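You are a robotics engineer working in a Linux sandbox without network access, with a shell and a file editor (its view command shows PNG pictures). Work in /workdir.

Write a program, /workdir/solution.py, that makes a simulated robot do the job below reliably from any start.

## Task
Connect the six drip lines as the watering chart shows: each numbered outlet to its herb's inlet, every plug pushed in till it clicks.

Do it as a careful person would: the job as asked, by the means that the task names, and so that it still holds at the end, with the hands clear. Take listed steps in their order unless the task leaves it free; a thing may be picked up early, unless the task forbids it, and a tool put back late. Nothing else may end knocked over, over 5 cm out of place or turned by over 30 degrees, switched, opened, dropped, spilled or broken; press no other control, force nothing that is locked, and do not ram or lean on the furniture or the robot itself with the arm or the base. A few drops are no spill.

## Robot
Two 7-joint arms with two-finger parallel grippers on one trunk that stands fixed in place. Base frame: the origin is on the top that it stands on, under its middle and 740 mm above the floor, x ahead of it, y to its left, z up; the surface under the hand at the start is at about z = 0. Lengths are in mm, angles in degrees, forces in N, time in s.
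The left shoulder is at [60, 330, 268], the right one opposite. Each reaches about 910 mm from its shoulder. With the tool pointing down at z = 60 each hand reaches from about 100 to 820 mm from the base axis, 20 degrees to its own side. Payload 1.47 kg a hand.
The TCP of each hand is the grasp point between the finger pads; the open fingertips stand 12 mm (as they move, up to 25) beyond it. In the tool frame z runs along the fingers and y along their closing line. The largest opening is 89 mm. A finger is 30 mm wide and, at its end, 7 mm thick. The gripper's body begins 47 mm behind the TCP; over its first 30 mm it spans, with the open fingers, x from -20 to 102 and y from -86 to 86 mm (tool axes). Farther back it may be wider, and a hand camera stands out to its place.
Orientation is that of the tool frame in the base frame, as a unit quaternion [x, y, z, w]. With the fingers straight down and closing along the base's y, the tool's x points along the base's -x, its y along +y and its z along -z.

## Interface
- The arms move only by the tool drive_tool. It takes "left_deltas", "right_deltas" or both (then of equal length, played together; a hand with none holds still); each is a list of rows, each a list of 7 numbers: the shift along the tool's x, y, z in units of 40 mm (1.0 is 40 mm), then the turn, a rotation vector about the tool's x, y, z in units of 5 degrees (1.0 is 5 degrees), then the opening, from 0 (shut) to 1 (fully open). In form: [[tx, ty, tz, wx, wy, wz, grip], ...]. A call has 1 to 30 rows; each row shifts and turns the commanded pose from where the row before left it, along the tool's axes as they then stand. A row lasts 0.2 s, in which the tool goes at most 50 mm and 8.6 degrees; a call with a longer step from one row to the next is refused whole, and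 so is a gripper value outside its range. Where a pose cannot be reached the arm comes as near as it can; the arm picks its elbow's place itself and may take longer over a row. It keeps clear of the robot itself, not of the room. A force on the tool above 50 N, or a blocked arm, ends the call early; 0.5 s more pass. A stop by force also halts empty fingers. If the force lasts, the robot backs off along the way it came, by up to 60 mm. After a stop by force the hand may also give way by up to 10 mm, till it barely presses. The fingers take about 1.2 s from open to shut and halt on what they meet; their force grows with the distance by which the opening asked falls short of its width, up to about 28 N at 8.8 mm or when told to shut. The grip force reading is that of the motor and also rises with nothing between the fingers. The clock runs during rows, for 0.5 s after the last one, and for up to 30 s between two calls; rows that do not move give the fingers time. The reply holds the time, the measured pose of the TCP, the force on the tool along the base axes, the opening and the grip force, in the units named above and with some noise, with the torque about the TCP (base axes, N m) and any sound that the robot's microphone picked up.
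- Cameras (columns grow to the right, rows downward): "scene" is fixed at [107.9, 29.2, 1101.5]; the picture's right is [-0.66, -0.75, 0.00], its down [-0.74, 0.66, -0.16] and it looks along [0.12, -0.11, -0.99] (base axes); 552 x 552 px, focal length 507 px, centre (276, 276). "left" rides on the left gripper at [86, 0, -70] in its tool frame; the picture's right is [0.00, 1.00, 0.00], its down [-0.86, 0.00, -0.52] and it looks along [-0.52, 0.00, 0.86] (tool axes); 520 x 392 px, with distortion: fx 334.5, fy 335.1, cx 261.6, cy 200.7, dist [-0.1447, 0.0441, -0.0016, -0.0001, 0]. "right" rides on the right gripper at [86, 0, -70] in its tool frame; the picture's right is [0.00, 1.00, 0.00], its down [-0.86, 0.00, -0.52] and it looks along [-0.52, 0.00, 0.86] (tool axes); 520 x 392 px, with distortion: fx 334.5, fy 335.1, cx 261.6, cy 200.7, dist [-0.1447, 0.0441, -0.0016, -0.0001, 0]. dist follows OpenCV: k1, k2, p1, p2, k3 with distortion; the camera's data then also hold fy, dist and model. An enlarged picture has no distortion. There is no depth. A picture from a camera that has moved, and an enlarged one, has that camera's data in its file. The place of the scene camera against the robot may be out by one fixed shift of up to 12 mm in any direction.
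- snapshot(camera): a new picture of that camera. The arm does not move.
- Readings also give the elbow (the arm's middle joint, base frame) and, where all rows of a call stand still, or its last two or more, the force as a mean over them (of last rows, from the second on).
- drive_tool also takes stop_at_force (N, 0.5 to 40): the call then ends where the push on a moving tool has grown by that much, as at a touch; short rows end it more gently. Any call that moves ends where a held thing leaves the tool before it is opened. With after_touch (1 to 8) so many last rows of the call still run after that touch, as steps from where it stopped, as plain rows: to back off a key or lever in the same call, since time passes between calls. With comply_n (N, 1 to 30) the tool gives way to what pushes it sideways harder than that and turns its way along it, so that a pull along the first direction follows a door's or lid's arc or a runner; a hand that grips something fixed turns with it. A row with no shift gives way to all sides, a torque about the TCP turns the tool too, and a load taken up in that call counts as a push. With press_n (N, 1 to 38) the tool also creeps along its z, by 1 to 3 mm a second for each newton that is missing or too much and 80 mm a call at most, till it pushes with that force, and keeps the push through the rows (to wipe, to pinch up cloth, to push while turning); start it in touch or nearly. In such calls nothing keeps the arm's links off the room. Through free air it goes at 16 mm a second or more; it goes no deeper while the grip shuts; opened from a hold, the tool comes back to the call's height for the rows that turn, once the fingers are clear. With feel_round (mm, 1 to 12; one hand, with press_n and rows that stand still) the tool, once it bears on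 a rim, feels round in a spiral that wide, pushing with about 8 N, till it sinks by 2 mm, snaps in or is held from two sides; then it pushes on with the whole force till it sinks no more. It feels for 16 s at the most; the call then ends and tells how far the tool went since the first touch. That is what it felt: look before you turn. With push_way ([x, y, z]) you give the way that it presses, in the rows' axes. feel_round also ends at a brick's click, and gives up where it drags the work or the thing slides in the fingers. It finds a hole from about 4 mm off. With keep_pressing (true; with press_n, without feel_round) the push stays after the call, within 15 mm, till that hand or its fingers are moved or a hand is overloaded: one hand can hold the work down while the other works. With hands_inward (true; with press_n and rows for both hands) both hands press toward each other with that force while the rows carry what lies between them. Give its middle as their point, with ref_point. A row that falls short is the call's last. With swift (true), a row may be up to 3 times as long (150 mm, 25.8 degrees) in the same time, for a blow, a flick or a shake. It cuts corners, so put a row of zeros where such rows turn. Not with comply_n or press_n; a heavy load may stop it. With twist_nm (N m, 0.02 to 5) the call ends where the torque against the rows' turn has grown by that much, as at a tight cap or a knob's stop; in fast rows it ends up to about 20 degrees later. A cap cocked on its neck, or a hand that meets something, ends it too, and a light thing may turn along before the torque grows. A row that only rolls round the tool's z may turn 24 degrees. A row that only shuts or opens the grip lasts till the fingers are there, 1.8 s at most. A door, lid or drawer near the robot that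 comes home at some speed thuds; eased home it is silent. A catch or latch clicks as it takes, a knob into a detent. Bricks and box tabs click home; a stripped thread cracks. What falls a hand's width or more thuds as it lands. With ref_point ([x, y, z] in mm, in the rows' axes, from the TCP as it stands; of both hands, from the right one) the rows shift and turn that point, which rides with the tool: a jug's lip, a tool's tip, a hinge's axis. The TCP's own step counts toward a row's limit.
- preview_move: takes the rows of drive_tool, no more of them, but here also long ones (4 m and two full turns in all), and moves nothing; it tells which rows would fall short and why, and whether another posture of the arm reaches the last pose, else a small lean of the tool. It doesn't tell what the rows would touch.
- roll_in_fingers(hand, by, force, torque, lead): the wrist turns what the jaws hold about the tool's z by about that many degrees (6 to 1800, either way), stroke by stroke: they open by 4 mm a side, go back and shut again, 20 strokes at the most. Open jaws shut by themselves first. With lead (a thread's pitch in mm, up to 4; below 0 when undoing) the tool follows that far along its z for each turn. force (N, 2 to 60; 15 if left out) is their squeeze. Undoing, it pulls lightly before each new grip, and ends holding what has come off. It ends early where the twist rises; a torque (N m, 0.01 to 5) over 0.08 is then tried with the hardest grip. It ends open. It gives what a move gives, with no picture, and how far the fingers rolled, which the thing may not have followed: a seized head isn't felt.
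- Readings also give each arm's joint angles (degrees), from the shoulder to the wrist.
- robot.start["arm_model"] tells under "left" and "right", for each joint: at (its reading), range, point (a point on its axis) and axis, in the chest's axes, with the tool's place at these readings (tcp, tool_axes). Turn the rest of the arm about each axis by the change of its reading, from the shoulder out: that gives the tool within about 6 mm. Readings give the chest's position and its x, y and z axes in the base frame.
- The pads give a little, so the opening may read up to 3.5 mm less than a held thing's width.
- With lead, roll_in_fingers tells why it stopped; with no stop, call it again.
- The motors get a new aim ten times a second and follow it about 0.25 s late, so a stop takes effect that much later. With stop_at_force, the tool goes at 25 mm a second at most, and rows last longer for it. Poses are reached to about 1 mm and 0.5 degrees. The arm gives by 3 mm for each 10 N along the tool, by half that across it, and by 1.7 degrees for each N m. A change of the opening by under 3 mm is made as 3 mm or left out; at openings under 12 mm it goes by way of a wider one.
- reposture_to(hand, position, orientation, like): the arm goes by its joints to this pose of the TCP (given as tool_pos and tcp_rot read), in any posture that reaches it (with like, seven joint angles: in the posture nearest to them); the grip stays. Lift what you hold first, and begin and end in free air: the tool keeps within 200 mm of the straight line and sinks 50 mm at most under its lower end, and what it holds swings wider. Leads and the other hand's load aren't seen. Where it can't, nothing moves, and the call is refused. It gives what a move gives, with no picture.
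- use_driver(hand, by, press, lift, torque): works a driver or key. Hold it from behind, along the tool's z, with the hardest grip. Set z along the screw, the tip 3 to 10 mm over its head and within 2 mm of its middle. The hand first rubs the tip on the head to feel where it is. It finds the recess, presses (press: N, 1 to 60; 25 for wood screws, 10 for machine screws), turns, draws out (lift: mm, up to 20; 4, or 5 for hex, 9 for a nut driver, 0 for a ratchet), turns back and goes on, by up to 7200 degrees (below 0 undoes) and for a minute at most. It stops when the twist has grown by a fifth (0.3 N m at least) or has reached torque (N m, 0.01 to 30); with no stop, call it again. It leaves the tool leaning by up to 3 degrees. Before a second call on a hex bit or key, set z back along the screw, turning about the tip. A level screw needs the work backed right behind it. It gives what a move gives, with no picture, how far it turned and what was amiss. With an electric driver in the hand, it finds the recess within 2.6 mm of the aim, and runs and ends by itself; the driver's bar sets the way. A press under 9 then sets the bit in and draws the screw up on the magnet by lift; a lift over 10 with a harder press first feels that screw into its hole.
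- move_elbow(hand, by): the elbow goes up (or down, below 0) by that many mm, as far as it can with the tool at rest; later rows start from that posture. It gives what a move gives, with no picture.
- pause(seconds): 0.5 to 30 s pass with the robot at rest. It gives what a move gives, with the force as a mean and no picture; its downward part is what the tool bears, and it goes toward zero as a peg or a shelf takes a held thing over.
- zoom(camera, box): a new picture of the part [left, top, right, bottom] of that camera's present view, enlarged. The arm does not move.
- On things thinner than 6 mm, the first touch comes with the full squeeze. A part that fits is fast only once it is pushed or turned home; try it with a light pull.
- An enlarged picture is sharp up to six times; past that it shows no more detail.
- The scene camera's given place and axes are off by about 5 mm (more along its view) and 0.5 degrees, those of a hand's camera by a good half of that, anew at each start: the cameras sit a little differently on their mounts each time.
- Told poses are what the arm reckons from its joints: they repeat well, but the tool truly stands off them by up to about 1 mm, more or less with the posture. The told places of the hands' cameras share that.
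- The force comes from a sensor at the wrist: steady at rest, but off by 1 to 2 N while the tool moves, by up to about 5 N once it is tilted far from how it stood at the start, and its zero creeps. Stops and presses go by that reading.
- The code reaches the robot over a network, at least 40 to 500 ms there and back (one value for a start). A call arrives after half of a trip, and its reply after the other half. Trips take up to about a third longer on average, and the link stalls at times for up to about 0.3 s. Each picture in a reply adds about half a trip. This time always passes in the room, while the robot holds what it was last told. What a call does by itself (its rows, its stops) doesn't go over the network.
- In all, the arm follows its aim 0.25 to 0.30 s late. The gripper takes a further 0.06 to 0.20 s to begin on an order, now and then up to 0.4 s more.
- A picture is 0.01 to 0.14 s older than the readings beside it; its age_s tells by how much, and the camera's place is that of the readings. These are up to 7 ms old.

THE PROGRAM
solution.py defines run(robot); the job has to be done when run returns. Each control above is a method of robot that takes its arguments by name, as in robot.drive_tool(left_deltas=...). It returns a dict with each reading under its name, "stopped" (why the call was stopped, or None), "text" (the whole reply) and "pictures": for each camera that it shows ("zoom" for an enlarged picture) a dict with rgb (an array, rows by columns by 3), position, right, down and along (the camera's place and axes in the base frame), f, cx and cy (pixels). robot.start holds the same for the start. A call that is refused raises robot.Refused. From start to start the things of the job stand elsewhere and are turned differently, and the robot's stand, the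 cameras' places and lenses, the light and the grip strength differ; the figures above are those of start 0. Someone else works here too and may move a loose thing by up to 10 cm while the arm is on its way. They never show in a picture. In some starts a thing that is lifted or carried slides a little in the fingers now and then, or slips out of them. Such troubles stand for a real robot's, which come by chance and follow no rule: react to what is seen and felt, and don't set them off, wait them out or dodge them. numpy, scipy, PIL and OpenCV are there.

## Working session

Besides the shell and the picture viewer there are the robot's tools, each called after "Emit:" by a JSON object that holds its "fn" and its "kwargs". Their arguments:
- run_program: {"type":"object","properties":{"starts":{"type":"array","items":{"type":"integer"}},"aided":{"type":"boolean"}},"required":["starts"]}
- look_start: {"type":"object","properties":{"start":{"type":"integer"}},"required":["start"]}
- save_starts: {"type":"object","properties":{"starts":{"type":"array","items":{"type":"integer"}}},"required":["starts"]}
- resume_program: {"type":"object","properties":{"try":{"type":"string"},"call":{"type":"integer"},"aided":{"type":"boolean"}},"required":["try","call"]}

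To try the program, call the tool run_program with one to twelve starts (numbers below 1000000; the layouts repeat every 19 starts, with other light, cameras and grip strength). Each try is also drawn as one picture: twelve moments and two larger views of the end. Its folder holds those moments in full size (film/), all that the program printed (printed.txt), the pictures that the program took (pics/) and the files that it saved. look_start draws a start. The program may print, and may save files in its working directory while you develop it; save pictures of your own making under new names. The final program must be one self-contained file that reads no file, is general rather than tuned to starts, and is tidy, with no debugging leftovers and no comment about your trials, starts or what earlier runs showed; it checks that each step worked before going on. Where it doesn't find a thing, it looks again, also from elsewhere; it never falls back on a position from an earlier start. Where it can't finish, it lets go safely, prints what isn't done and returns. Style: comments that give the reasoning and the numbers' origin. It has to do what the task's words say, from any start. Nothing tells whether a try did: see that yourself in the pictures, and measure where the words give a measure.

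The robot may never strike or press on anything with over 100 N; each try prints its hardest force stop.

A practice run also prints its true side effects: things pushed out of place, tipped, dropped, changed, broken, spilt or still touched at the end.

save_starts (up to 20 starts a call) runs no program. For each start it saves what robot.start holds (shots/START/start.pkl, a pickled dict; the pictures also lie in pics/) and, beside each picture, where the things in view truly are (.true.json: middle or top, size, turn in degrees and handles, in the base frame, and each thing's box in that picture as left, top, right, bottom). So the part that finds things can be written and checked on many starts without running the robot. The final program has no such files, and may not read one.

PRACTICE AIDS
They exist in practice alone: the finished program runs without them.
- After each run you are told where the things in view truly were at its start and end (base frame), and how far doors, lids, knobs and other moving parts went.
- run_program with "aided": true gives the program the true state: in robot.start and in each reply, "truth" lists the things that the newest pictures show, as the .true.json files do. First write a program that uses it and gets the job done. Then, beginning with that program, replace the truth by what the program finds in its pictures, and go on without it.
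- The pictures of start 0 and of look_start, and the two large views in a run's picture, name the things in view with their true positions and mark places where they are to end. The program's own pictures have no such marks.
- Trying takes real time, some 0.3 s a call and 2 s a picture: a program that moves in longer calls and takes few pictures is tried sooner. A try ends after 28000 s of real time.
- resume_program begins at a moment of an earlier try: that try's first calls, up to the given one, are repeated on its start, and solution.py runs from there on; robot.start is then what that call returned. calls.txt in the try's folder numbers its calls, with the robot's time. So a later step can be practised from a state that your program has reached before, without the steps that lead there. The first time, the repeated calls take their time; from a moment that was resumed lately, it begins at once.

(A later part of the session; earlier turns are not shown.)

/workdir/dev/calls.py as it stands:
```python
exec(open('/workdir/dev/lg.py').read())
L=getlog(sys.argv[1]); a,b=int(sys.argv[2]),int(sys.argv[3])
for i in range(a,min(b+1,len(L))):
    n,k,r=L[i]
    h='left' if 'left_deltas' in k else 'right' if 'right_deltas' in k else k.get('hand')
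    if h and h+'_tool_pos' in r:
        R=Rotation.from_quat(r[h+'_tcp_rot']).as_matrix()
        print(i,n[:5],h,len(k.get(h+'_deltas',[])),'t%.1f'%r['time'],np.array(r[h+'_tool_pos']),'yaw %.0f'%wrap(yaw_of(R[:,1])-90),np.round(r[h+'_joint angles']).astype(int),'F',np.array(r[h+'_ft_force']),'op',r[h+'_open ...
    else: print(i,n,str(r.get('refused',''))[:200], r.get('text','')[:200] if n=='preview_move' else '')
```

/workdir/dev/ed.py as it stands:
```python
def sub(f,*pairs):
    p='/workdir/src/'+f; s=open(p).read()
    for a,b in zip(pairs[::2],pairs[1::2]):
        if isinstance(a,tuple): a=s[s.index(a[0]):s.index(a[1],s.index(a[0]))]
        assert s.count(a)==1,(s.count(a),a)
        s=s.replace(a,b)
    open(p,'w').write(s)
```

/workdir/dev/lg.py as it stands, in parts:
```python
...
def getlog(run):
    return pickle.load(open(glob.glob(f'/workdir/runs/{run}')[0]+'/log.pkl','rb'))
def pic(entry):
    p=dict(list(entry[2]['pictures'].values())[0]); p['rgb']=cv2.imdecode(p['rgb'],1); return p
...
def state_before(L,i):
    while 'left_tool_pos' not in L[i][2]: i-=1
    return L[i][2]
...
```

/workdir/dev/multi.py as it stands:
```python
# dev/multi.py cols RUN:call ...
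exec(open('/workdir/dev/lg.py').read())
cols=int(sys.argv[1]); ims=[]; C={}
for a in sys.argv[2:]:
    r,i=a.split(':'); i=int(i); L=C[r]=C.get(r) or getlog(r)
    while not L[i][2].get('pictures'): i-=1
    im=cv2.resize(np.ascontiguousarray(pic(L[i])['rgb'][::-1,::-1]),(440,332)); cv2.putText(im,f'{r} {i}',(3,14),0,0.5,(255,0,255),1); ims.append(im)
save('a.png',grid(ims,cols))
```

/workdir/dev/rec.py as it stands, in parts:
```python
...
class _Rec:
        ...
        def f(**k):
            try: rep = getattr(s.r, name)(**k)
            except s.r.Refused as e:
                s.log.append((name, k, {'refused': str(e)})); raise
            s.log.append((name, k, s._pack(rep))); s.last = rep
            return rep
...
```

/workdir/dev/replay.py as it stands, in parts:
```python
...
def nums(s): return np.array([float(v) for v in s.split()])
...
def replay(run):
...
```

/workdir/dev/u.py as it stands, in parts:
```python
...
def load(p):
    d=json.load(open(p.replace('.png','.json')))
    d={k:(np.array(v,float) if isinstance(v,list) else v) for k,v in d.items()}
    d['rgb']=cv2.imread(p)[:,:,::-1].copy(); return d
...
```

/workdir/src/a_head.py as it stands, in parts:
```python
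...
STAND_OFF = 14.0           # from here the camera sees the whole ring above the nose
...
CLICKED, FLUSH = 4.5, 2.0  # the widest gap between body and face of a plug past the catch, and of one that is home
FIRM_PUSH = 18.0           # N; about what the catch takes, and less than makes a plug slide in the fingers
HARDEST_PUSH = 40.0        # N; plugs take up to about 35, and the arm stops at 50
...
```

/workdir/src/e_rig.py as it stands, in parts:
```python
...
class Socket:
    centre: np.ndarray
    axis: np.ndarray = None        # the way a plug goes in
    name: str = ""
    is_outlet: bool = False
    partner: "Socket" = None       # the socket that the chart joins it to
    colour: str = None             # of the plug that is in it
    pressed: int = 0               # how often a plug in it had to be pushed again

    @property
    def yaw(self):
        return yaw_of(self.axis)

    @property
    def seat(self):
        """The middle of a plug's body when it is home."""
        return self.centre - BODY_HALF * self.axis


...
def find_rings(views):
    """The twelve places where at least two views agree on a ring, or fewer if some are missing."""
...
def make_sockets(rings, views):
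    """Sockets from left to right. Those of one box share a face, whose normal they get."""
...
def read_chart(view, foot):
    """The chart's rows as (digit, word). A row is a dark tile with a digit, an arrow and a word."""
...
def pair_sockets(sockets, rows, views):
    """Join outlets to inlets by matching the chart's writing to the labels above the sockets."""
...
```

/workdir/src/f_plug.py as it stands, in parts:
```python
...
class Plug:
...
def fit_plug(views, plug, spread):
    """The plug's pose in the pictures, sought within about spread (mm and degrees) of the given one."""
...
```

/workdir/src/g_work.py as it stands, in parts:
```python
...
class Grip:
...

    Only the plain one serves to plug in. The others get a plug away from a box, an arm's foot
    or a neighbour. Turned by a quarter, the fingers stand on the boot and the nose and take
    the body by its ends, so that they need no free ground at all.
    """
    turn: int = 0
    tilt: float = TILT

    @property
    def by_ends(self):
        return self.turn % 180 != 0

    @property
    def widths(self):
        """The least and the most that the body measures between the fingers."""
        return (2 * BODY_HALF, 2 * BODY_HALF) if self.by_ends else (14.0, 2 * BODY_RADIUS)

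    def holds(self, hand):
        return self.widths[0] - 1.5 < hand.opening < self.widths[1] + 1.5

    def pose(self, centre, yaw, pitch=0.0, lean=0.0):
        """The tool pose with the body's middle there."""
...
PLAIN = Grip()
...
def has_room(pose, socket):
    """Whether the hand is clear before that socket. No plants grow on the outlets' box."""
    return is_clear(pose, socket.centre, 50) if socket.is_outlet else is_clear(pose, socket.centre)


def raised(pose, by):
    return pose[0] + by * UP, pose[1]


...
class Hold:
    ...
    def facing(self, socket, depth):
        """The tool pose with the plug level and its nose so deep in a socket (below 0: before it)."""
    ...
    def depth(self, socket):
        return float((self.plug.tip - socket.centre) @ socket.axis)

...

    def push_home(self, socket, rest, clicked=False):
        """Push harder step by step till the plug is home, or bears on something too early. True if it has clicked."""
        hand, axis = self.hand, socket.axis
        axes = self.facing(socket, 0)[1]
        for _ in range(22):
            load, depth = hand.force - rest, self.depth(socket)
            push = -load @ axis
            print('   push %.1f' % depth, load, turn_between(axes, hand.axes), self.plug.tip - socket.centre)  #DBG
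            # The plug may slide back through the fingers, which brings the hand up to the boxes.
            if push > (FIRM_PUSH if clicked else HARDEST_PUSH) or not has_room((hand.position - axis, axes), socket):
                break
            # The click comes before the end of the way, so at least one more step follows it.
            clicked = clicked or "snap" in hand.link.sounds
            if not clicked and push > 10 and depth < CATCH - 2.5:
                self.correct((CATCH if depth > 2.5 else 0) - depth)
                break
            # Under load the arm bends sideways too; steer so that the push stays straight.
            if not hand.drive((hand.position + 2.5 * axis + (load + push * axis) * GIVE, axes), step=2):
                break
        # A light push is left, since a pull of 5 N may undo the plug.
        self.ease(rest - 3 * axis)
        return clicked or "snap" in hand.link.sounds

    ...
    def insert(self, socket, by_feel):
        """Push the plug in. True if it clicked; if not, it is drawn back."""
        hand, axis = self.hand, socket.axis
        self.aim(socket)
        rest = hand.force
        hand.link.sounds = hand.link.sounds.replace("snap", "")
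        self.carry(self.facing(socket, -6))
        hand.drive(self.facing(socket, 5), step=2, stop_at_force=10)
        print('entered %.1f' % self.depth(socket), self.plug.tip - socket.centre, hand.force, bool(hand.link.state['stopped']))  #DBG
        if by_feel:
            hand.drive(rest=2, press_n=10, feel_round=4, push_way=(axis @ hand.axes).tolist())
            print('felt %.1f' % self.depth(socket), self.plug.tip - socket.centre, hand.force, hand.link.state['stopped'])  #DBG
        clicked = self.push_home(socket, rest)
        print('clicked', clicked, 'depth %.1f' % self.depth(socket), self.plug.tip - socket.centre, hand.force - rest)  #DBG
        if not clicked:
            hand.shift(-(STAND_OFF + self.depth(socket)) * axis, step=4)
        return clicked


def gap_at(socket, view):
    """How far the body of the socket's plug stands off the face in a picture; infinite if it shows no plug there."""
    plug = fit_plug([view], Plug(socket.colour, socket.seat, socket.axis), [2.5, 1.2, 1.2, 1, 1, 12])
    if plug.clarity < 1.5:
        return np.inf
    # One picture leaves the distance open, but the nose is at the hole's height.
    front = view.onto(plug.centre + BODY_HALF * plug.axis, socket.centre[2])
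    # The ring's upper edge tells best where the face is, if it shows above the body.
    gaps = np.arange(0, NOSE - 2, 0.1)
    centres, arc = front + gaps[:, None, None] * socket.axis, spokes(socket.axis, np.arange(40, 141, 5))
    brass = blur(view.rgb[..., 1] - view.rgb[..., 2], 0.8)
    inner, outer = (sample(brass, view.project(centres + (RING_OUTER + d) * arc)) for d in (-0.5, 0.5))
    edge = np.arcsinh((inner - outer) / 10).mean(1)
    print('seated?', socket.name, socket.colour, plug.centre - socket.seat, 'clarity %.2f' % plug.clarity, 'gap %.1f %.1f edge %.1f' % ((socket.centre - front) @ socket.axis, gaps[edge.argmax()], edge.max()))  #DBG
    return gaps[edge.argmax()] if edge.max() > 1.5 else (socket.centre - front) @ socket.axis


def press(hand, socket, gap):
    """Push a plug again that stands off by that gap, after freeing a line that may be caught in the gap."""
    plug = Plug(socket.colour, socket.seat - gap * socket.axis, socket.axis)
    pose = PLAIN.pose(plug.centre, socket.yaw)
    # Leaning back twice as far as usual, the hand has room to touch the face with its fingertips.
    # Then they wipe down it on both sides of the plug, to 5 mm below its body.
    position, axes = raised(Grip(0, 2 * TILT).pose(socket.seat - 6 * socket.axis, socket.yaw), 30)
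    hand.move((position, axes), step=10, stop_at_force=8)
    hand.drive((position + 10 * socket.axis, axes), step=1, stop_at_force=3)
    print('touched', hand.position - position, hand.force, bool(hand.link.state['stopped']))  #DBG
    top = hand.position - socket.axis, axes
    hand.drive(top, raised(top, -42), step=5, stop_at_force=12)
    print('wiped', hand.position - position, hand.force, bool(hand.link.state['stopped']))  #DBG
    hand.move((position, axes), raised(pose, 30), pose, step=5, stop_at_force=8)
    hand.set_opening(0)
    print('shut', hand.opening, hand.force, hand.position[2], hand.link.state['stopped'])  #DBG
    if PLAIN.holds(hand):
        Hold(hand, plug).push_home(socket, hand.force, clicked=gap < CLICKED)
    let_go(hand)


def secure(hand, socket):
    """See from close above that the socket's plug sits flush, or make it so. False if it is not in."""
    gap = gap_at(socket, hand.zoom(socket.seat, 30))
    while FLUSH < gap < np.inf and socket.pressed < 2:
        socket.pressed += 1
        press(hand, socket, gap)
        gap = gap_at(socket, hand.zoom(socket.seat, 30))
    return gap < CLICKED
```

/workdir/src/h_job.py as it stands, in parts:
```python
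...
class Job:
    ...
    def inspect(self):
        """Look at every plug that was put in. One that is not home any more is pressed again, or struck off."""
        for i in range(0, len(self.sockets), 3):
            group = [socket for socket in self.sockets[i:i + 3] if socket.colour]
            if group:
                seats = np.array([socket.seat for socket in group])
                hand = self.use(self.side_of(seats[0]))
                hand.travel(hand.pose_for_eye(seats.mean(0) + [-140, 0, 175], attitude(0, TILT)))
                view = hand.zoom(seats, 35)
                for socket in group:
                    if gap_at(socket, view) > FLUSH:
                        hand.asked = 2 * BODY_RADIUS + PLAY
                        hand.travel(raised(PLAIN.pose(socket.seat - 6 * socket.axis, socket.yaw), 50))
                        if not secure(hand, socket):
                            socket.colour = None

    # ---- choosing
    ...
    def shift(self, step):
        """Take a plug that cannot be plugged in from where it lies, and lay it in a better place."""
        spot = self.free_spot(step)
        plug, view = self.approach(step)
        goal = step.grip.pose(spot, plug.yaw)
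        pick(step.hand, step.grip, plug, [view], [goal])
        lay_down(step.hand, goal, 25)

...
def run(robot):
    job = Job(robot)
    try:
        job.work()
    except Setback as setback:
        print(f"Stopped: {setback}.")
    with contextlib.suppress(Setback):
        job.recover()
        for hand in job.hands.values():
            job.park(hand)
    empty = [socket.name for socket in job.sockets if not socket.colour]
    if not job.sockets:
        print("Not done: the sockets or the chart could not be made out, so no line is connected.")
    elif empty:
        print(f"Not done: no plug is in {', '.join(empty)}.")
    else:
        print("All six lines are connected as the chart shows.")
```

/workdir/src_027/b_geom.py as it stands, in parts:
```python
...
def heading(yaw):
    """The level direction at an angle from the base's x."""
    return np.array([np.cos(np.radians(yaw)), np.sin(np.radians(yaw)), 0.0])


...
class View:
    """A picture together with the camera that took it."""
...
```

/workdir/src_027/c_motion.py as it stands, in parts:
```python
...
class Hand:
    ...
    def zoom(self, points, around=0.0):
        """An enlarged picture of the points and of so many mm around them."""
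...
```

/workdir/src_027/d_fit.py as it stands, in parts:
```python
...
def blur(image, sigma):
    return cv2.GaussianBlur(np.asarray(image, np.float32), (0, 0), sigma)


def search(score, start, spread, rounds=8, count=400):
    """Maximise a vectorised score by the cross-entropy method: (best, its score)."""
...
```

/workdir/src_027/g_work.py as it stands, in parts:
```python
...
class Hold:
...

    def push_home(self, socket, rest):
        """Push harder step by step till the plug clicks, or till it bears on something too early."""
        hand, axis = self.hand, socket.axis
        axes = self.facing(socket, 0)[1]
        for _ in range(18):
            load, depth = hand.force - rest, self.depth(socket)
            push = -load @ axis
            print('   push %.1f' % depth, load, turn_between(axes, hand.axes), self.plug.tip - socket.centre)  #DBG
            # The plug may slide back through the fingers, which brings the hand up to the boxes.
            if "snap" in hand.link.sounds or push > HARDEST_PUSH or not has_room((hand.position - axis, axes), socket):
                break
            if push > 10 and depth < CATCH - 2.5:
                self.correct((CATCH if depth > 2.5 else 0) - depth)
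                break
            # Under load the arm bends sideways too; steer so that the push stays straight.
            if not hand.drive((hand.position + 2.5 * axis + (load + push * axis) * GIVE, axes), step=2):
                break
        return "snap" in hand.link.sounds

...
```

View /workdir/pics/a.png

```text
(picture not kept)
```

```bash
cd /workdir && cat > dev/chart.py <<'EOF'
exec(open('/workdir/dev/replay.py').read())
import traceback
def surveys(run):
    L=getlog(run); T=open(glob.glob(f'/workdir/runs/{run}')[0]+'/printed.txt').read().split('\n')
    M=[(int(m[1]),nums(m[2])) for l in T if (m:=re.match(r'\[(\d+)\] mount \[(.*)\]',l))]
    for (i,mr),(j,ml) in zip(M[::2],M[1::2]):
        def view(k):
            name=L[k][1]['camera']; R=Rotation.from_quat(state_before(L,k)[name+'_tcp_rot']).as_matrix()
            return View(pic(L[k]),R@(ml if name=='left' else mr))
        ks=[k for k in range(j+1) if L[k][0]=='snapshot'][-8:]
        c=next((k for k in range(j+1,min(j+5,len(L))) if L[k][0] in('snapshot','zoom')),None)
        if c: yield [view(k) for k in ks],view(c)
if __name__=='__main__':
  for run in sys.argv[1:]:
    for views,cv in surveys(run):
        s=make_sockets(find_rings(views),views); mid=np.mean([k.centre for k in s if k.is_outlet],0)
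        try: pair_sockets(s,read_chart(cv,mid+[95,0,55]),views)
        except Setback: print(traceback.format_exc()[-600:])
        break
EOF
python3 dev/chart.py 030_start116 030_start115; ls -d runs/*/log.pkl | wc -l; du -sh runs; df -h . | tail -1; nproc
```

```text
ring strengths [0.35, 0.33, 0.32, 0.32, 0.31, 0.31, 0.19, 0.17, 0.15, 0.13, 0.1, 0.1, 0.02]
Traceback (most recent call last):
  File "/workdir/dev/chart.py", line 17, in <module>
    try: pair_sockets(s,read_chart(cv,mid+[95,0,55]),views)
                        ~~~~~~~~~~^^^^^^^^^^^^^^^^^^
  File "/workdir/src/e_rig.py", line 169, in read_chart
    digit = glyph(-ink[tile], without_rim(blobs(~dark[tile], 60)[1]))
  File "/workdir/src/e_rig.py", line 128, in glyph
    raise Setback("some writing could not be made out")
Setback: some writing could not be made out

ring strengths [0.38, 0.36, 0.36, 0.33, 0.33, 0.32, 0.2, 0.16, 0.15, 0.11, 0.1, 0.1, 0.05]
Traceback (most recent call last):
  File "/workdir/dev/chart.py", line 17, in <module>
    try: pair_sockets(s,read_chart(cv,mid+[95,0,55]),views)
                        ~~~~~~~~~~^^^^^^^^^^^^^^^^^^
  File "/workdir/src/e_rig.py", line 169, in read_chart
    digit = glyph(-ink[tile], without_rim(blobs(~dark[tile], 60)[1]))
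  File "/workdir/src/e_rig.py", line 128, in glyph
    raise Setback("some writing could not be made out")
Setback: some writing could not be made out

81
5.5G	runs
/dev/vda        252G  7.1G   75G   9% /
2
```

```bash
cd /workdir && cat > dev/chartdata.py <<'EOF'
__name__='x'
exec(open('/workdir/dev/chart.py').read())
import io,contextlib
out={}
for d in sorted(glob.glob('/workdir/runs/*/log.pkl'))[::-1]:
    run=d.split('/')[-2]; st=run.split('start')[1]
    if st in out or not st.isdigit(): continue
    try:
        for views,cv in surveys(run):
            with contextlib.redirect_stdout(io.StringIO()): s=make_sockets(find_rings(views),views)
            out[st]=([dict(v.__dict__) for v in views],dict(cv.__dict__),[(k.centre,k.axis,k.is_outlet) for k in s]); print(run,end=' ',flush=True); break
    except Exception as e: print(run,'ERR',e)
pickle.dump(out,open('/workdir/chartdata.pkl','wb'))
EOF
python3 dev/chartdata.py; sed -n 1,100p src/b_geom.py
```

```text
# ---------------------------------------------------------------- geometry

def unit(v):
    v = np.asarray(v, float)
    return v / np.maximum(np.linalg.norm(v, axis=-1, keepdims=True), 1e-9)


def heading(yaw):
    """The level direction at an angle from the base's x."""
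    return np.array([np.cos(np.radians(yaw)), np.sin(np.radians(yaw)), 0.0])


def yaw_of(v):
    return float(np.degrees(np.arctan2(v[1], v[0])))


def wrap(angle):
    return (angle + 180.0) % 360.0 - 180.0


def at_height(p, z):
    return np.array([p[0], p[1], z], float)


def about_z(angle):
    return Rotation.from_euler("z", angle, degrees=True).as_matrix()


def attitude(yaw, tilt=0.0, roll=0.0):
    """Tool axes with the fingers down and the camera looking along yaw.

    Tilt swings the fingertips forward, roll swings them to the left.
    """
    turn = Rotation.from_euler("ZXY", [yaw, roll, -tilt], degrees=True)
    return turn.as_matrix() @ np.diag([-1.0, 1.0, -1.0])


def turn_between(a, b):
    """Rotation vector in degrees, in the axes a, that turns a into b."""
    return Rotation.from_matrix(a.T @ b).as_rotvec(degrees=True)


def between(start, end, step, turn):
    """Poses along the straight way from start (left out) to end."""
    (p, a), (q, b) = start, end
    w = turn_between(a, b)
    n = int(np.ceil(max(np.linalg.norm(q - p) / step, np.linalg.norm(w) / turn, 1)))
    return [(p + (q - p) * t, a @ Rotation.from_rotvec(w * t, degrees=True).as_matrix())
            for t in np.arange(1, n + 1) / n]


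def sample(image, uv):
    """Bilinear values of an image at pixel places of any shape (..., 2)."""
    rows = np.ascontiguousarray(uv, np.float32).reshape(len(uv), -1, 2)
    values = [cv2.remap(image, rows[i:i + 30000], None, cv2.INTER_LINEAR, borderMode=cv2.BORDER_REPLICATE)
              for i in range(0, len(rows), 30000)]      # OpenCV takes under 2^15 rows at once
    return np.concatenate(values).reshape(uv.shape[:-1] + image.shape[2:])


class View:
    """A picture together with the camera that took it."""

    def __init__(self, picture, shift=0.0):
        self.rgb = np.asarray(picture["rgb"], np.float32)
        self.eye = np.asarray(picture["position"], float) + shift
        self.axes = np.array([picture[k] for k in ("right", "down", "along")], float).T
        self.focal = np.array([picture["f"], picture.get("fy", picture["f"])], float)
        self.centre = np.array([picture["cx"], picture["cy"]], float)
        self.dist = np.asarray(picture.get("dist", np.zeros(5)), float)
        self.size = np.array(self.rgb.shape[1::-1])

    def project(self, points):
        c = (np.asarray(points, float) - self.eye) @ self.axes
        # The lens polynomial folds back far outside the picture, hence the clip.
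        n = np.clip(c[..., :2] / np.maximum(c[..., 2:], 1.0), -1.5, 1.5)
        if self.dist.any():
            k1, k2, p1, p2, k3 = self.dist
            x, y = n[..., 0], n[..., 1]
            r = x * x + y * y
            n = np.stack([x * k + 2 * p1 * x * y + p2 * (r + 2 * x * x),
                          y * k + 2 * p2 * x * y + p1 * (r + 2 * y * y)], -1)
        return n * self.focal + self.centre

    def sees(self, points, margin=1.0):
        uv = self.project(points)
        return ((uv >= margin) & (uv <= self.size - 1 - margin)).all(-1)

    def aside(self, point):
        """How many pixels to the side of the picture's middle a point lies."""
        return abs(self.project(point)[0] - self.centre[0])

    def onto(self, point, z):
        """Where the line of sight through a point meets the height z."""
        return self.eye + (point - self.eye) * (z - self.eye[2]) / (point[2] - self.eye[2])

    def colours(self, points):
        return sample(self.rgb, self.project(points))

Traceback (most recent call last):
  File "/workdir/dev/chartdata.py", line 2, in <module>
    exec(open('/workdir/dev/chart.py').read())
    ~~~~^^^^^^^^^^^^^^^^^^^^^^^^^^^^^^^^^^^^^^
  File "<string>", line 1, in <module>
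  File "<string>", line 2, in <module>
  File "<string>", line 3, in <module>
  File "/workdir/src/e_rig.py", line 3, in <module>
    @dataclass(eq=False)
     ~~~~~~~~~^^^^^^^^^^
AttributeError: 'NoneType' object has no attribute '__dict__'. Did you mean: '__dir__'?
```

```bash
cd /workdir && awk -F'[][]' '$2>=322 && $2<=365' runs/030_start103/printed.txt | cut -c1-190; python3 dev/calls.py 030_start103 335 352 | cut -c1-170
```

```text
[324] loose -1 g(310,-320|-96 0.99 0) b(248,-346|-87 0.99 0) w(360,-354|-127 0.96 0)
[324] STEP t=645 connect blue [287. 255.   9.] ('outlet 6 from the left', 'left', False) 0 7.0
[327] close [288.2 254.1   9.5] yaw 65.5 pitch -1.5 roll -0.1 clarity 3.16 true [ 1.3 -1.  -0.5] tilt 88
[330] pick [288.5 254.2   9. ] yaw 65.7 pitch -1.4 roll 0.1 clarity 3.15 lean 0 [ 34.8 -27.3 -12.2 173.6 -22.4  35.1 -71.9] true [ 1.1 -1.1 -0. ] tilt 88
[332]    down [ 0.7 -0.2  2.2] [-0.2  0.1  1.5] True
[334] shut 15.9 [-5.3  3.1 10.8] 31.3 None
[338] ring [-2.7 -0.1  1.7] clarity 2.43 [  55.7   30.4    1.8  105.2  -10.9   40.9 -114.7]
[338] in hand [-0.9 -0.3 -1.2] tip [-0.9 -0.5 -0.4] yaw -0.5 pitch 1.9 roll -17.3 clarity 2.12 opening 14.8 true [ 0.8 -0.2  0.2] tilt 92
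[340] entered 4.0 [ 4.  -0.1 -0.5] [-2.8  1.4  0.5] False
[340]    push 4.0 [-2.6  1.   0.6] [-0.2  0.2 -0. ] [ 4.  -0.1 -0.5]
[341]    push 5.2 [-4.1  0.  -0.5] [0.3 0.  0.2] [ 5.2 -0.3 -0.6]
[342]    push 6.7 [-4.9  0.   0.2] [ 0.  0. -0.] [ 6.7 -0.1 -0.7]
[343]    push 7.9 [-8.   2.2  1.5] [-0.2  0.2 -0.1] [ 7.9 -0.1 -1.1]
[344]    push 8.7 [-7.9 -0.8  1.6] [-0.1  0.3  0.1] [ 8.7 -0.4 -1.4]
[345]    push 9.7 [-13.2   3.7   4.7] [-0.2  0.2 -0. ] [ 9.7 -0.9  0.9]
[346]    push 10.4 [-14.8   3.6   5.5] [-0.1  0.2 -0. ] [10.4 -1.1  2.2]
[347] clicked False depth 21.8 [21.7  1.4  4.9] [-1.  -0.6  1.1]
[349] Trying again: the blue plug has slipped out of the fingers.
[354] loose 1 r(195,209|88 0.99 0) o(347,240|104 0.98 0) y(314,413|72 0.98 0)
[358] loose -1 g(310,-320|-96 0.99 0) b(246,-346|-87 0.98 0) b(425,-140|0 0.86 6) w(359,-355|-127 0.96 0)
[358] STEP t=718 connect blue [ 425. -140.    9.] ('outlet 6 from the left', 'right', False) 0 7.0
[360] close [ 426.7 -147.8   12.3] yaw -2.8 pitch 8.6 roll -24.9 clarity 1.51 true [-4.7 -2.1 27.6] tilt 95
[363] pick [ 424.4 -147.7   15.9] yaw -4.6 pitch 7.9 roll -29.9 clarity 1.43 lean 0 [  56.4    1.4  -28.2  149.    -7.4   23.8 -142.3] true [-2.4 -2.2 24. ] tilt 95
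[363] Trying again: the blue plug does not show clearly.
335 drive left 5 t667.0 [282.8 242.7  81.9] yaw 66 [ 36 -33 -14 173 -20  42 -75] F [-0.2  0.4 -0.3] op 14.8  
336 drive left 20 t683.7 [ 344.5 -149.4   84.9] yaw 0 [  59   25    2  110  -10   42 -111] F [-0.1  0.6 -0.2] op 14.8  
337 drive left 5 t685.5 [ 387.7 -149.5   62.8] yaw -0 [  56   30    2  105  -11   41 -115] F [-0.2  0.4 -0.1] op 14.8  
338 zoom  
339 drive left 1 t687.3 [ 394.2 -149.7   66.6] yaw 0 [  54   31    3  103   -9   44 -117] F [-0.2  0.4  0. ] op 14.8  
340 drive left 6 t689.4 [ 405.  -149.5   65.8] yaw 1 [  53   32    3  101   -8   44 -118] F [-2.8  1.4  0.5] op 14.8  
341 drive left 2 t690.6 [ 406.1 -149.4   65.6] yaw 0 [  53   32    3  101   -8   44 -118] F [-4.3  0.4 -0.6] op 14.8  
342 drive left 2 t691.9 [ 407.6 -149.4   65.5] yaw 1 [  53   33    3  101   -8   44 -118] F [-5.1  0.4  0.1] op 14.8  
343 drive left 2 t693.1 [ 408.9 -149.6   65.2] yaw 1 [  52   33    3  100   -8   44 -118] F [-8.2  2.6  1.4] op 14.8  
344 drive left 2 t694.4 [ 409.7 -149.7   65. ] yaw 1 [  52   33    3  100   -8   44 -119] F [-8.1 -0.4  1.5] op 12.8  
345 drive left 2 t695.7 [ 410.7 -150.3   67.2] yaw 1 [  52   33    3  100   -8   45 -118] F [-13.4   4.1   4.6] op 9.2  
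346 drive left 2 t696.9 [ 411.4 -150.5   68.5] yaw 1 [  52   33    3  100   -8   45 -118] F [-15.    4.    5.4] op 8.0  
347 drive left 2 t698.8 [ 422.4 -147.6   70.7] yaw 1 [  52   33    3  100   -9   44 -119] F [-1.2 -0.2  1. ] op 0.0  stopped in row 2 (left hand): the held thing left the
348 drive left 9 t701.5 [ 385.4 -148.3   70.7] yaw 1 [  54   29    4  106  -10   42 -115] F [ 0.   0.2 -0.3] op 0.0  
349 drive left 2 t702.8 [ 387.9 -149.4   65.9] yaw 1 [  54   31    4  104  -10   43 -116] F [-0.1  0.6  0.2] op 0.0  
350 drive left 1 t704.4 [ 387.7 -149.2   65.8] yaw 1 [  54   31    4  104  -10   43 -116] F [-0.2  0.6  0.1] op 20.8  
351 drive left 4 t706.1 [ 382.8 -149.7  116.1] yaw 1 [  53   26    5  103   -9   49 -116] F [ 0.   0.3 -0.1] op 20.8  
352 drive left 21 t712.2 [289.9 260.  384.4] yaw 90 [ 23 -53 -21 136  14  90 -80] F [ 0.5  0.7 -0.6] op 88.8  
```

```bash
cd /workdir && grep -h "seated?" runs/030_*/printed.txt | sed -E 's/.*left (\w+) .*clarity (\S+) gap (\S+) (\S+) edge (\S+)/\2 \1 \3 \4 \5/' > /tmp/s.txt; wc -l < /tmp/s.txt; sort -n /tmp/s.txt | head -8; echo; sort -k4 -n -r /tmp/s.txt | head -6; python3 dev/calls.py 030_start113 0 688 | grep -n -i "stopped" | grep -v "the force on the tool c" | cut -c1-220 | head; sed -i "s/^__name__='x'/import sys; sys.argv=sys.argv[:1]/" dev/chartdata.py; (python3 dev/chartdata.py > /tmp/cd.txt 2>&1 &)
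```

```text
251
2.34 orange -0.2 9.9 0.5
2.51 green -2.1 0.6 2.1
2.52 red -1.0 9.9 0.6
2.54 green -1.1 0.2 2.1
2.62 green -0.7 0.0 0.9
2.67 green -1.5 0.3 2.5
2.67 green -2.4 0.4 2.2
2.69 green -1.2 0.7 2.1

4.24 white -0.4 9.9 0.6
4.24 white -0.1 9.9 0.5
4.14 white -1.1 9.9 0.6
4.14 white -0.7 9.9 0.3
3.88 white -1.5 9.9 0.5
3.87 white -1.1 9.9 0.5
320:319 drive right 1 t574.0 [ 310.1 -245.8   38.1] yaw -5 [  38  -20  -35  177  -53   12 -120] F [-0.8  0.   1.3] op 0.0  stopped in row 1 (right hand): the force on the tool passed its limit at 50 N (the readings are f
```

```bash
cd /workdir && awk -F'[][]' '$2>=305 && $2<=340' runs/030_start113/printed.txt | cut -c1-190; python3 dev/calls.py 030_start113 312 322 | cut -c1-170; python3 - <<'EOF'
exec(open('/workdir/dev/lg.py').read())
L=getlog('030_start113'); print(L[319][2]['text'][:700])
EOF
python3 dev/multi.py 3 030_start113:312 030_start113:315 030_start113:328 030_start103:338 030_start103:360 030_start103:363
```

```text
[306] loose 1 r(202,106|88 0.98 0) o(334,101|88 0.99 0)
[310] loose -1 o(332,-303|-136 0.56 6) y(323,-243|-80 0.98 6) g(284,-459|-104 0.99 0) b(245,-537|-87 0.99 0) w(425,-560|-80 0.86 6)
[310]    burden orange on green -1
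[310] STEP t=556 shift yellow [ 323. -243.    9.] ('inlet 1 from the left', 'right', False) 90 12
[312] close [ 318.7 -245.8   23.5] yaw -93.5 pitch -3.3 roll 9.0 clarity 3.54 true [  7.4   1.8 -10.4] tilt 71
[315] pick [ 324.6 -245.2   14.5] yaw -94.9 pitch -3.8 roll 12.7 clarity 3.25 lean 0 [  42.7  -39.4  -31.7  176.6  -44.1   34.4 -125.1] true [ 1.5  1.2 -1.4] tilt 71
[317]    down [ 0.6  0.2 -2.2] [-0.1  0.6  0.8] False
[319] shut 0.0 [-0.8  0.   1.3] 38.1 stopped in row 1 (right hand): the force on the tool passed its limit at 50 N (the readings are from after the stop); the commanded pose is now the measu
[319] Trying again: the fingers missed the yellow plug.
[324] loose -1 o(335,-299|-96 0.50 6) y(324,-242|-80 0.98 6) g(285,-459|-104 0.99 0) b(245,-537|-87 0.99 0) w(425,-560|-80 0.87 0)
[328] loose 1 r(202,106|88 0.98 0) o(334,100|88 0.99 0)
[328]    burden orange on green -1
[328] STEP t=587 shift yellow [ 324. -242.    9.] ('inlet 1 from the left', 'right', False) 180 7.0
[328] Trying again: there is no free place on the mat.
[332] loose -1 y(324,-242|-80 0.98 6) g(285,-459|-104 0.99 0) b(245,-538|-87 0.99 0) w(425,-560|-80 0.87 6)
[336] loose 1 r(202,106|88 0.98 0) o(334,101|88 0.99 0)
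[336] STEP t=598 pull yellow [ 324. -242.    9.] ('inlet 1 from the left', None, False) 0 7.0
[336] Trying again: the fingers fit nowhere round the yellow line.
[340] loose -1 y(325,-242|-80 0.98 6) g(285,-459|-104 0.99 0) b(245,-538|-87 0.99 0) w(425,-560|-80 0.86 0)
312 zoom  
313 preview_move  every row is in reach
314 drive right 2 t567.2 [ 304.2 -245.3   82.8] yaw -3 [  43  -39  -32  177  -44   34 -125] F [ 0.2  0.3 -0.2] op 31.3  
315 zoom  
316 drive right 3 t569.4 [ 309.3 -245.1   58.8] yaw -5 [  40  -30  -36  178  -48   21 -125] F [ 0.   0.4 -0.2] op 31.3  
317 drive right 9 t571.8 [ 310.5 -245.6   39.2] yaw -5 [  38  -20  -35  177  -53   12 -120] F [-0.1  0.6  0.8] op 31.3  
318 drive right 1 t572.7 [ 310.9 -245.8   37.5] yaw -5 [  37  -19  -35  177  -54   10 -120] F [-0.4  1.4  1.6] op 31.3  
319 drive right 1 t574.0 [ 310.1 -245.8   38.1] yaw -5 [  38  -20  -35  177  -53   12 -120] F [-0.8  0.   1.3] op 0.0  stopped in row 1 (right hand): the force on the too
320 drive right 1 t575.5 [ 310.1 -245.7   38.3] yaw -5 [  38  -20  -36  177  -53   12 -120] F [-0.4  0.4  0.9] op 20.7  
321 drive right 4 t576.9 [ 299.6 -247.9   85.8] yaw -5 [  41  -44  -34  179  -43   35 -128] F [ 0.   0.2 -0.1] op 20.7  
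322 drive right 21 t581.9 [ 289.3 -480.1  385. ] yaw -90 [  25  -44  -50  114   -2  105 -104] F [-0.3  0.6  0.7] op 88.7  
time: 574.0
left_tool_pos: [278.3, 402.5, 331.3]
left_tcp_rot: [0.71, -0.705, 0.003, 0.003]
left_ft_force: [-0.2, 0.1, 0.1]
left_mean force: [-0.36, 0.14, 0.01]
left_wrist_torque: [-0.03, -0.03, 0.0]
left_opening: 88.7
left_grip_force: 0.1
left_joint angles: [17.0, -54.2, -20.2, 138.1, -15.9, 94.1, -86.0]
left_elbow: [-133.9, 408.0, 479.9]
right_tool_pos: [310.1, -245.8, 38.1]
right_tcp_rot: [0.049, 0.993, 0.028, 0.103]
right_ft_force: [-0.8, 0.0, 1.3]
right_mean force: [-0.66, 1.04, 2.29]
right_wrist_torque: [-0.05, -0.01, -0.01]
right_opening: 0.0
right_grip_force: 21.2
right_joint angles: [38.1, -19.6, -35.4, 176.7, -52.6, 11.7, -120.3]
right_elbow: [32.9, -390.0, 558.1]
right joints allo
```

View /workdir/pics/a.png

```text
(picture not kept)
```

```bash
cd /workdir && cp -r src src_030 && cat dev/ed.py dev/seats.py dev/seatdata.py; grep -n "def fit_plug" -A45 src/f_plug.py; cat /tmp/cd.txt
```

```text
def sub(f,*pairs):
    p='/workdir/src/'+f; s=open(p).read()
    for a,b in zip(pairs[::2],pairs[1::2]):
        if isinstance(a,tuple): a=s[s.index(a[0]):s.index(a[1],s.index(a[0]))]
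        assert s.count(a)==1,(s.count(a),a)
        s=s.replace(a,b)
    open(p,'w').write(s)
# history of the true pose of each seated plug
exec(open('/workdir/dev/lg.py').read())
for run in sys.argv[1:]:
    L=getlog(run); H={}
    for i,(n,k,r) in enumerate(L):
        for t in r.get('truth',[]):
            if t['name'].endswith('plug') and t['centre'][0]>421 and abs(t['centre'][2]-42)<3:
                key=(t['name'],round(t['centre'][1]/18)); h=H.setdefault(key,[]); v=(*map(int,t['centre']),t.get('turn',t.get('yaw')),t.get('tilt'))
                if not h or h[-1][1]!=v: h.append((i,v))
    print(run)
    for k,h in H.items(): print(' ',k[0][:3],' '.join('%d:%s'%(i,','.join('%g'%x for x in v if x is not None)) for i,v in h)[:230])
print(t)
# collect after-pictures with socket, truth
exec(open('/workdir/dev/lg.py').read())
import re
nums=lambda s: np.array([float(v) for v in s.split()])
D=[]
for run in sorted(sum([glob.glob('/workdir/runs/'+g) for g in sys.argv[1:]],[])):
    name=os.path.basename(run); L=getlog(name); S={}; mounts=[]; fresh=False
    for l in open(run+'/printed.txt'):
        if m:=re.match(r'\[\d+\] mount \[(.*)\]',l): mounts.append(nums(m[1]))
        if m:=re.match(r'\[\d+\] (\w+let \d from the left) \[(.*)\] (\S+) (.*)',l): S[m[1]]=[nums(m[2]),heading(float(m[3]))]
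        if m:=re.search(r"STEP.*\('(\w+let \d from the left)",l): cur=m[1]
        if m:=re.match(r'\[\d+\] ring \[(.*)\] clarity (\S+)',l):
            if float(m[2])>1.4: S[cur][0]=S[cur][0]+nums(m[1])
        if 'clicked True' in l: fresh=True
        if m:=re.match(r'\[(\d+)\] seated\? (.* left) (\w+)',l):
            i=int(m[1]); h=L[i][1]['camera']; R=Rotation.from_quat(state_before(L,i)[h+'_tcp_rot']).as_matrix()
            c,a=S[m[2]]; t=None
            for j in range(i,max(i-30,0),-1):
                T=[t for t in L[j][2].get('truth',[]) if t['name']==m[3]+' plug' and np.linalg.norm(t['centre']-c)<28]
                if T: t=T[0]; break
            D.append(dict(run=name,i=i,fresh=fresh,colour=m[3],centre=c.copy(),axis=a,pic=list(L[i][2]['pictures'].values())[0],shift=R@mounts[-1 if h=='left' else -2],true=t and t['centre'][0],name=m[2])); fresh=False
pickle.dump(D,open('/tmp/seats.pkl','wb')); print(len(D))
213:def fit_plug(views, plug, spread):
214-    """The plug's pose in the pictures, sought within about spread (mm and degrees) of the given one."""
215-    tint = np.full(3, 1 / 3)
216-    if plug.colour in HUES:
217-        tint = unit(np.cos(np.radians(HUES[plug.colour] - np.array([0, 120, 240]))))
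218-    guess, spread = np.array([*plug.centre, plug.yaw, plug.pitch, plug.roll]), np.array(spread, float)
219-    scales = [view.focal[0] / np.linalg.norm(plug.centre - view.eye) for view in views]
220-    # The body looks the same every 60 degrees, so two rolls cover all where the roll is open.
221-    fits = [(guess + [0, 0, 0, 0, 0, roll], 0) for roll in (0, 30) if roll < 3 * spread[5]]
222-    # From blurred to sharp (mm).
223-    for gap, reach in ((1.4, 1.0), (0.6, 0.5), (0.22, 0.2)):
224-        images = [blur(view.rgb, max(0.8 * gap * scale, 0.6)) for view, scale in zip(views, scales)]
225-
226-        def score(poses):
227-            match = [edge_match(view, image, max(gap * scale, 0.8), tint, poses)
228-                     for view, image, scale in zip(views, images, scales)]
229-            off = np.abs(poses - guess) / spread
230-            # A blurred picture says little about depth and pitch: there the guess counts for more.
231-            return np.mean(match, 0) - 0.02 * gap ** 2 * (off[:, :5] ** 2).sum(1) - np.maximum(off - 3, 0).sum(1)
232-
233-        fits = [search(score, pose, spread * reach, rounds=6, count=240) for pose, _ in fits]
234-        if reach == 1.0:
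235-            fits.append((guess, 0))    # in case that the blurred picture misled
236-    pose, clarity = max(fits, key=lambda fit: fit[1])
237-    axis = np.cos(np.radians(pose[4])) * heading(pose[3]) + np.sin(np.radians(pose[4])) * UP
238-    return replace(plug, centre=pose[:3], axis=axis, roll=(pose[5] + 30) % 60 - 30, clarity=clarity)
239-
240-
030_start126 030_start117 030_start116 030_start115 030_start114 030_start113 030_start112 030_start111 030_start107 030_start103 030_start101 030_start100 026_start7 026_start5 026_start3 026_start2 026_start18 026_start16 026_start15 026_start14 026_start13 026_start10 026_start1 026_start0 021_start9 021_start17 021_start12 021_start11 020_start8 020_start4 018_start6 
```

```bash
cd /workdir && python3 - <<'EOF'
exec(open('/workdir/dev/ed.py').read())
sub('g_work.py',
'''            # The plug may slide back through the fingers, which brings the hand up to the boxes.
            if push > (FIRM_PUSH if clicked else HARDEST_PUSH) or not has_room((hand.position - axis, axes), socket):
                break
''','''            if push > (FIRM_PUSH if clicked else HARDEST_PUSH):
                break
            # The plug may roll out of the fingers, or slide back through them till the hand nears the boxes.
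            if not (PLAIN.holds(hand) and has_room((hand.position - axis, axes), socket)):
                break
''',
'''"""Push the plug in. True if it clicked; if not, it is drawn back."""''','''"""Push the plug in. Unless it clicks, or leaves the fingers in the socket, it is drawn back: False."""''',
'''        if not clicked:
            hand.shift(-(STAND_OFF + self.depth(socket)) * axis, step=4)
        return clicked
''','''        if clicked or not PLAIN.holds(hand):
            return True
        hand.shift(-(STAND_OFF + self.depth(socket)) * axis, step=4)
        return False
''',
'''    plug = fit_plug([view], Plug(socket.colour, socket.seat, socket.axis), [2.5, 1.2, 1.2, 1, 1, 12])
''','''    # It is either home, or hangs loosely before the catch.
    plug = max((fit_plug([view], Plug(socket.colour, socket.seat - gap * socket.axis, socket.axis), spread)
                for gap, spread in ((0, [2.5, 1.2, 1.2, 1, 1, 12]), (7, [2.5, 1.5, 1.5, 3, 3, 12]))),
               key=lambda fit: fit.clarity)
''',
'''    pose = PLAIN.pose(plug.centre, socket.yaw)
    # Leaning''','''    # With no mat under it, the body can be taken deeper than usual.
    pose = raised(PLAIN.pose(plug.centre, socket.yaw), -4)
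    # Leaning''',
('def secure(','    return gap < CLICKED\n'),'''def secure(hand, socket):
    """See from close above that the socket's plug sits flush, or make it so. If it is gone, it is struck off."""
    socket.gap = gap_at(socket, hand.zoom(socket.seat, 30))
    while FLUSH < socket.gap < np.inf and socket.pressed < (2 if socket.is_done else 6):
        socket.pressed += 1
        press(hand, socket)
        socket.gap = gap_at(socket, hand.zoom(socket.seat, 30))
    if socket.gap == np.inf:
        socket.colour = None
''','    return gap < CLICKED\n','',
'def press(hand, socket, gap):','def press(hand, socket):',
'stands off by that gap, after','stands off the face, after',
'plug = Plug(socket.colour, socket.seat - gap * socket.axis, socket.axis)\n','plug = Plug(socket.colour, socket.seat - socket.gap * socket.axis, socket.axis)\n',
'clicked=gap < CLICKED','clicked=socket.is_done')
sub('e_rig.py','''    pressed: int''','''    gap: float = np.inf            # between that plug's body and the face, as last seen
    pressed: int''',
'''    @property
    def seat(self):''','''    @property
    def is_done(self):
        return self.gap < CLICKED

    @property
    def seat(self):''')
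sub('h_job.py','''                    if gap_at(socket, view) > FLUSH:
''','''                    socket.gap = gap_at(socket, view)
                    if socket.gap > FLUSH:
''','''                        if not secure(hand, socket):
                            socket.colour = None
''','''                        secure(hand, socket)
''','''        if not secure(hand, socket):
            socket.colour = None
            raise''','''        secure(hand, socket)
        if not socket.colour:
            raise''',
'''    empty = [socket.name for socket in job.sockets if not socket.colour]''','''    undone = [socket.name for socket in job.sockets if not socket.is_done]''',
'elif empty:','elif undone:',"no plug is in {', '.join(empty)}","no plug is home in {', '.join(undone)}")
EOF
python3 dev/seatdata.py '030_start1[01][0137]' && cat > dev/gaptest.py <<'EOF'
exec(open('/workdir/dev/replay.py').read())
import io,contextlib,time
D=pickle.load(open('/tmp/seats.pkl','rb')); G=[]
for d in D[::2]:
    p=dict(d['pic']); p['rgb']=cv2.imdecode(p['rgb'],1)
    with contextlib.redirect_stdout(io.StringIO()): G.append(gap_at(Socket(d['centre'],d['axis'],colour=d['colour']),View(p,d['shift'])))
print(np.sort(G)[-12:],np.sort(G)[:5])
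d=[d for d in D if d['run']=='030_start103']
L=getlog('030_start103'); T=open('/workdir/runs/030_start103/printed.txt').read()
mr=nums(re.findall(r'mount \[(.*)\]',T)[0]); c=nums(re.search(r'outlet 6 from the left \[(.*)\]',T)[1])+[-2.7,-.1,1.7]
for m in re.finditer(r'\[(\d+)\] close \[ *42',T):
    i=int(m[1]); h=L[i][1]['camera']; R=Rotation.from_quat(state_before(L,i)[h+'_tcp_rot']).as_matrix()
    print(i,h,gap_at(Socket(c,heading(0),colour='blue'),View(pic(L[i]),R@nums(re.findall(r'mount \[(.*)\]',T)[h=='left']))))
EOF
time python3 dev/gaptest.py
```

```text
155
[0.6 0.6 0.6 0.6 0.6 0.6 0.6 0.7 0.7 0.7 0.8 0.8] [-2.9 -2.9 -2.6 -2.4 -2.2]
seated?  blue [-2.9  0.2 -2.5] clarity 2.80 gap 3.9 6.1 edge 2.1
360 right 6.1000000000000005
seated?  blue [-3.2  0.5 -2. ] clarity 2.90 gap 3.8 6.1 edge 2.2
375 right 6.1000000000000005
seated?  blue [-3.4  0.9 -2.6] clarity 3.14 gap 4.5 6.0 edge 2.3
389 left 6.0
seated?  blue [-3.   0.3 -2.2] clarity 2.75 gap 3.8 6.1 edge 2.1
421 right 6.1000000000000005
seated?  blue [-3.4  1.1 -0.9] clarity 2.63 gap 3.6 6.0 edge 2.1
584 right 6.0
seated?  blue [-3.4  1.8 -1.5] clarity 3.01 gap 4.1 5.7 edge 2.1
705 left 5.7
seated?  blue [-3.   2.1 -0.8] clarity 2.85 gap 3.2 5.8 edge 1.8
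753 right 5.800000000000001
real	0m43.875s
user	0m38.717s
sys	0m2.217s
```

```bash
cd /workdir && python3 - <<'EOF'
exec(open('/workdir/dev/ed.py').read())
sub('g_work.py','(2 if socket.is_done else 6)','4',', clicked=socket.is_done','',
'def push_home(self, socket, rest, clicked=False):','def push_home(self, socket, rest):',
'''        axes = self.facing(socket, 0)[1]
        for _ in range(22):''','''        axes, clicked = self.facing(socket, 0)[1], False
        for _ in range(22):''')
EOF
cat dev/t_press.py
cat > dev/charttest.py <<'EOF'
exec(open('/workdir/dev/lg.py').read())
import io,contextlib,re
D=pickle.load(open('/workdir/chartdata.pkl','rb'))
def mk(d,s):
    v=View.__new__(View); v.__dict__.update(d)
    if s: v.rgb=blur(v.rgb,s)
    return v
for sl,sc in eval(sys.argv[1]):
    bad=[]; marg=[]
    for st,(views,cv,S) in D.items():
        views=[mk(v,sl) for v in views]; S=[Socket(c,a,is_outlet=o) for c,a,o in S]
        mid=np.mean([k.centre for k in S if k.is_outlet],0); f=io.StringIO()
        try:
            with contextlib.redirect_stdout(f): pair_sockets(S,read_chart(mk(cv,sc),mid+[95,0,55]),views)
            if [S.index(s.partner) for s in S[3:9]]!=[1,9,0,11,2,10]: bad.append((st,'WRONG'))
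            marg.append([min(np.array(eval(a))-eval(b)) for a,b in re.findall(r'likeness (\[.*?\]) next (\[.*?\])',f.getvalue())])
        except Setback as e: bad.append((st,str(e)[:14]))
    print(sl,sc,len(bad),'of',len(D),bad[:8],'margins',np.round(np.sort(marg,0)[:3].T,2).tolist())
EOF
python3 dev/charttest.py '[(0,0),(0.7,0),(1.2,0),(0,0.5),(0,1.0)]'
```

```text
def _run(robot):
    link = Link(robot)
    name = min(("left", "right"), key=lambda n: robot.start[n + "_tool_pos"][2])
    hand = Hand(link, name)
    y = -250 if abs(hand.position[1] + 250) < 20 else -349.5
    colour = "red" if abs(y + 250) < 20 else "green"
    socket = Socket(np.array([440., y, 42]), heading(0), "x", colour == "red", colour=colour)
    print(name, hand.position, hand.joints)
    print(secure(hand, socket))
0 0 2 of 31 [('116', 'some writing c'), ('115', 'some writing c')] margins [[0.12, 0.13, 0.13], [0.39, 0.39, 0.41]]
0.7 0 2 of 31 [('116', 'some writing c'), ('115', 'some writing c')] margins [[0.12, 0.13, 0.13], [0.37, 0.38, 0.39]]
1.2 0 2 of 31 [('116', 'some writing c'), ('115', 'some writing c')] margins [[0.07, 0.07, 0.08], [0.29, 0.35, 0.36]]
0 0.5 5 of 31 [('116', 'some writing c'), ('115', 'some writing c'), ('112', 'some writing c'), ('107', 'some writing c'), ('14', 'some writing c')] margins [[0.12, 0.13, 0.13], [0.38, 0.4, 0.4]]
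0 1.0 18 of 31 [('126', 'some writing c'), ('116', "the chart's si"), ('115', "the chart's si"), ('114', 'some writing c'), ('113', 'some writing c'), ('112', 'some writing c'), ('111', 'some writing c'), ('107', "the chart's si")] margins [[0.15, 0.16, 0.16], [0.36, 0.37, 0.39]]
```

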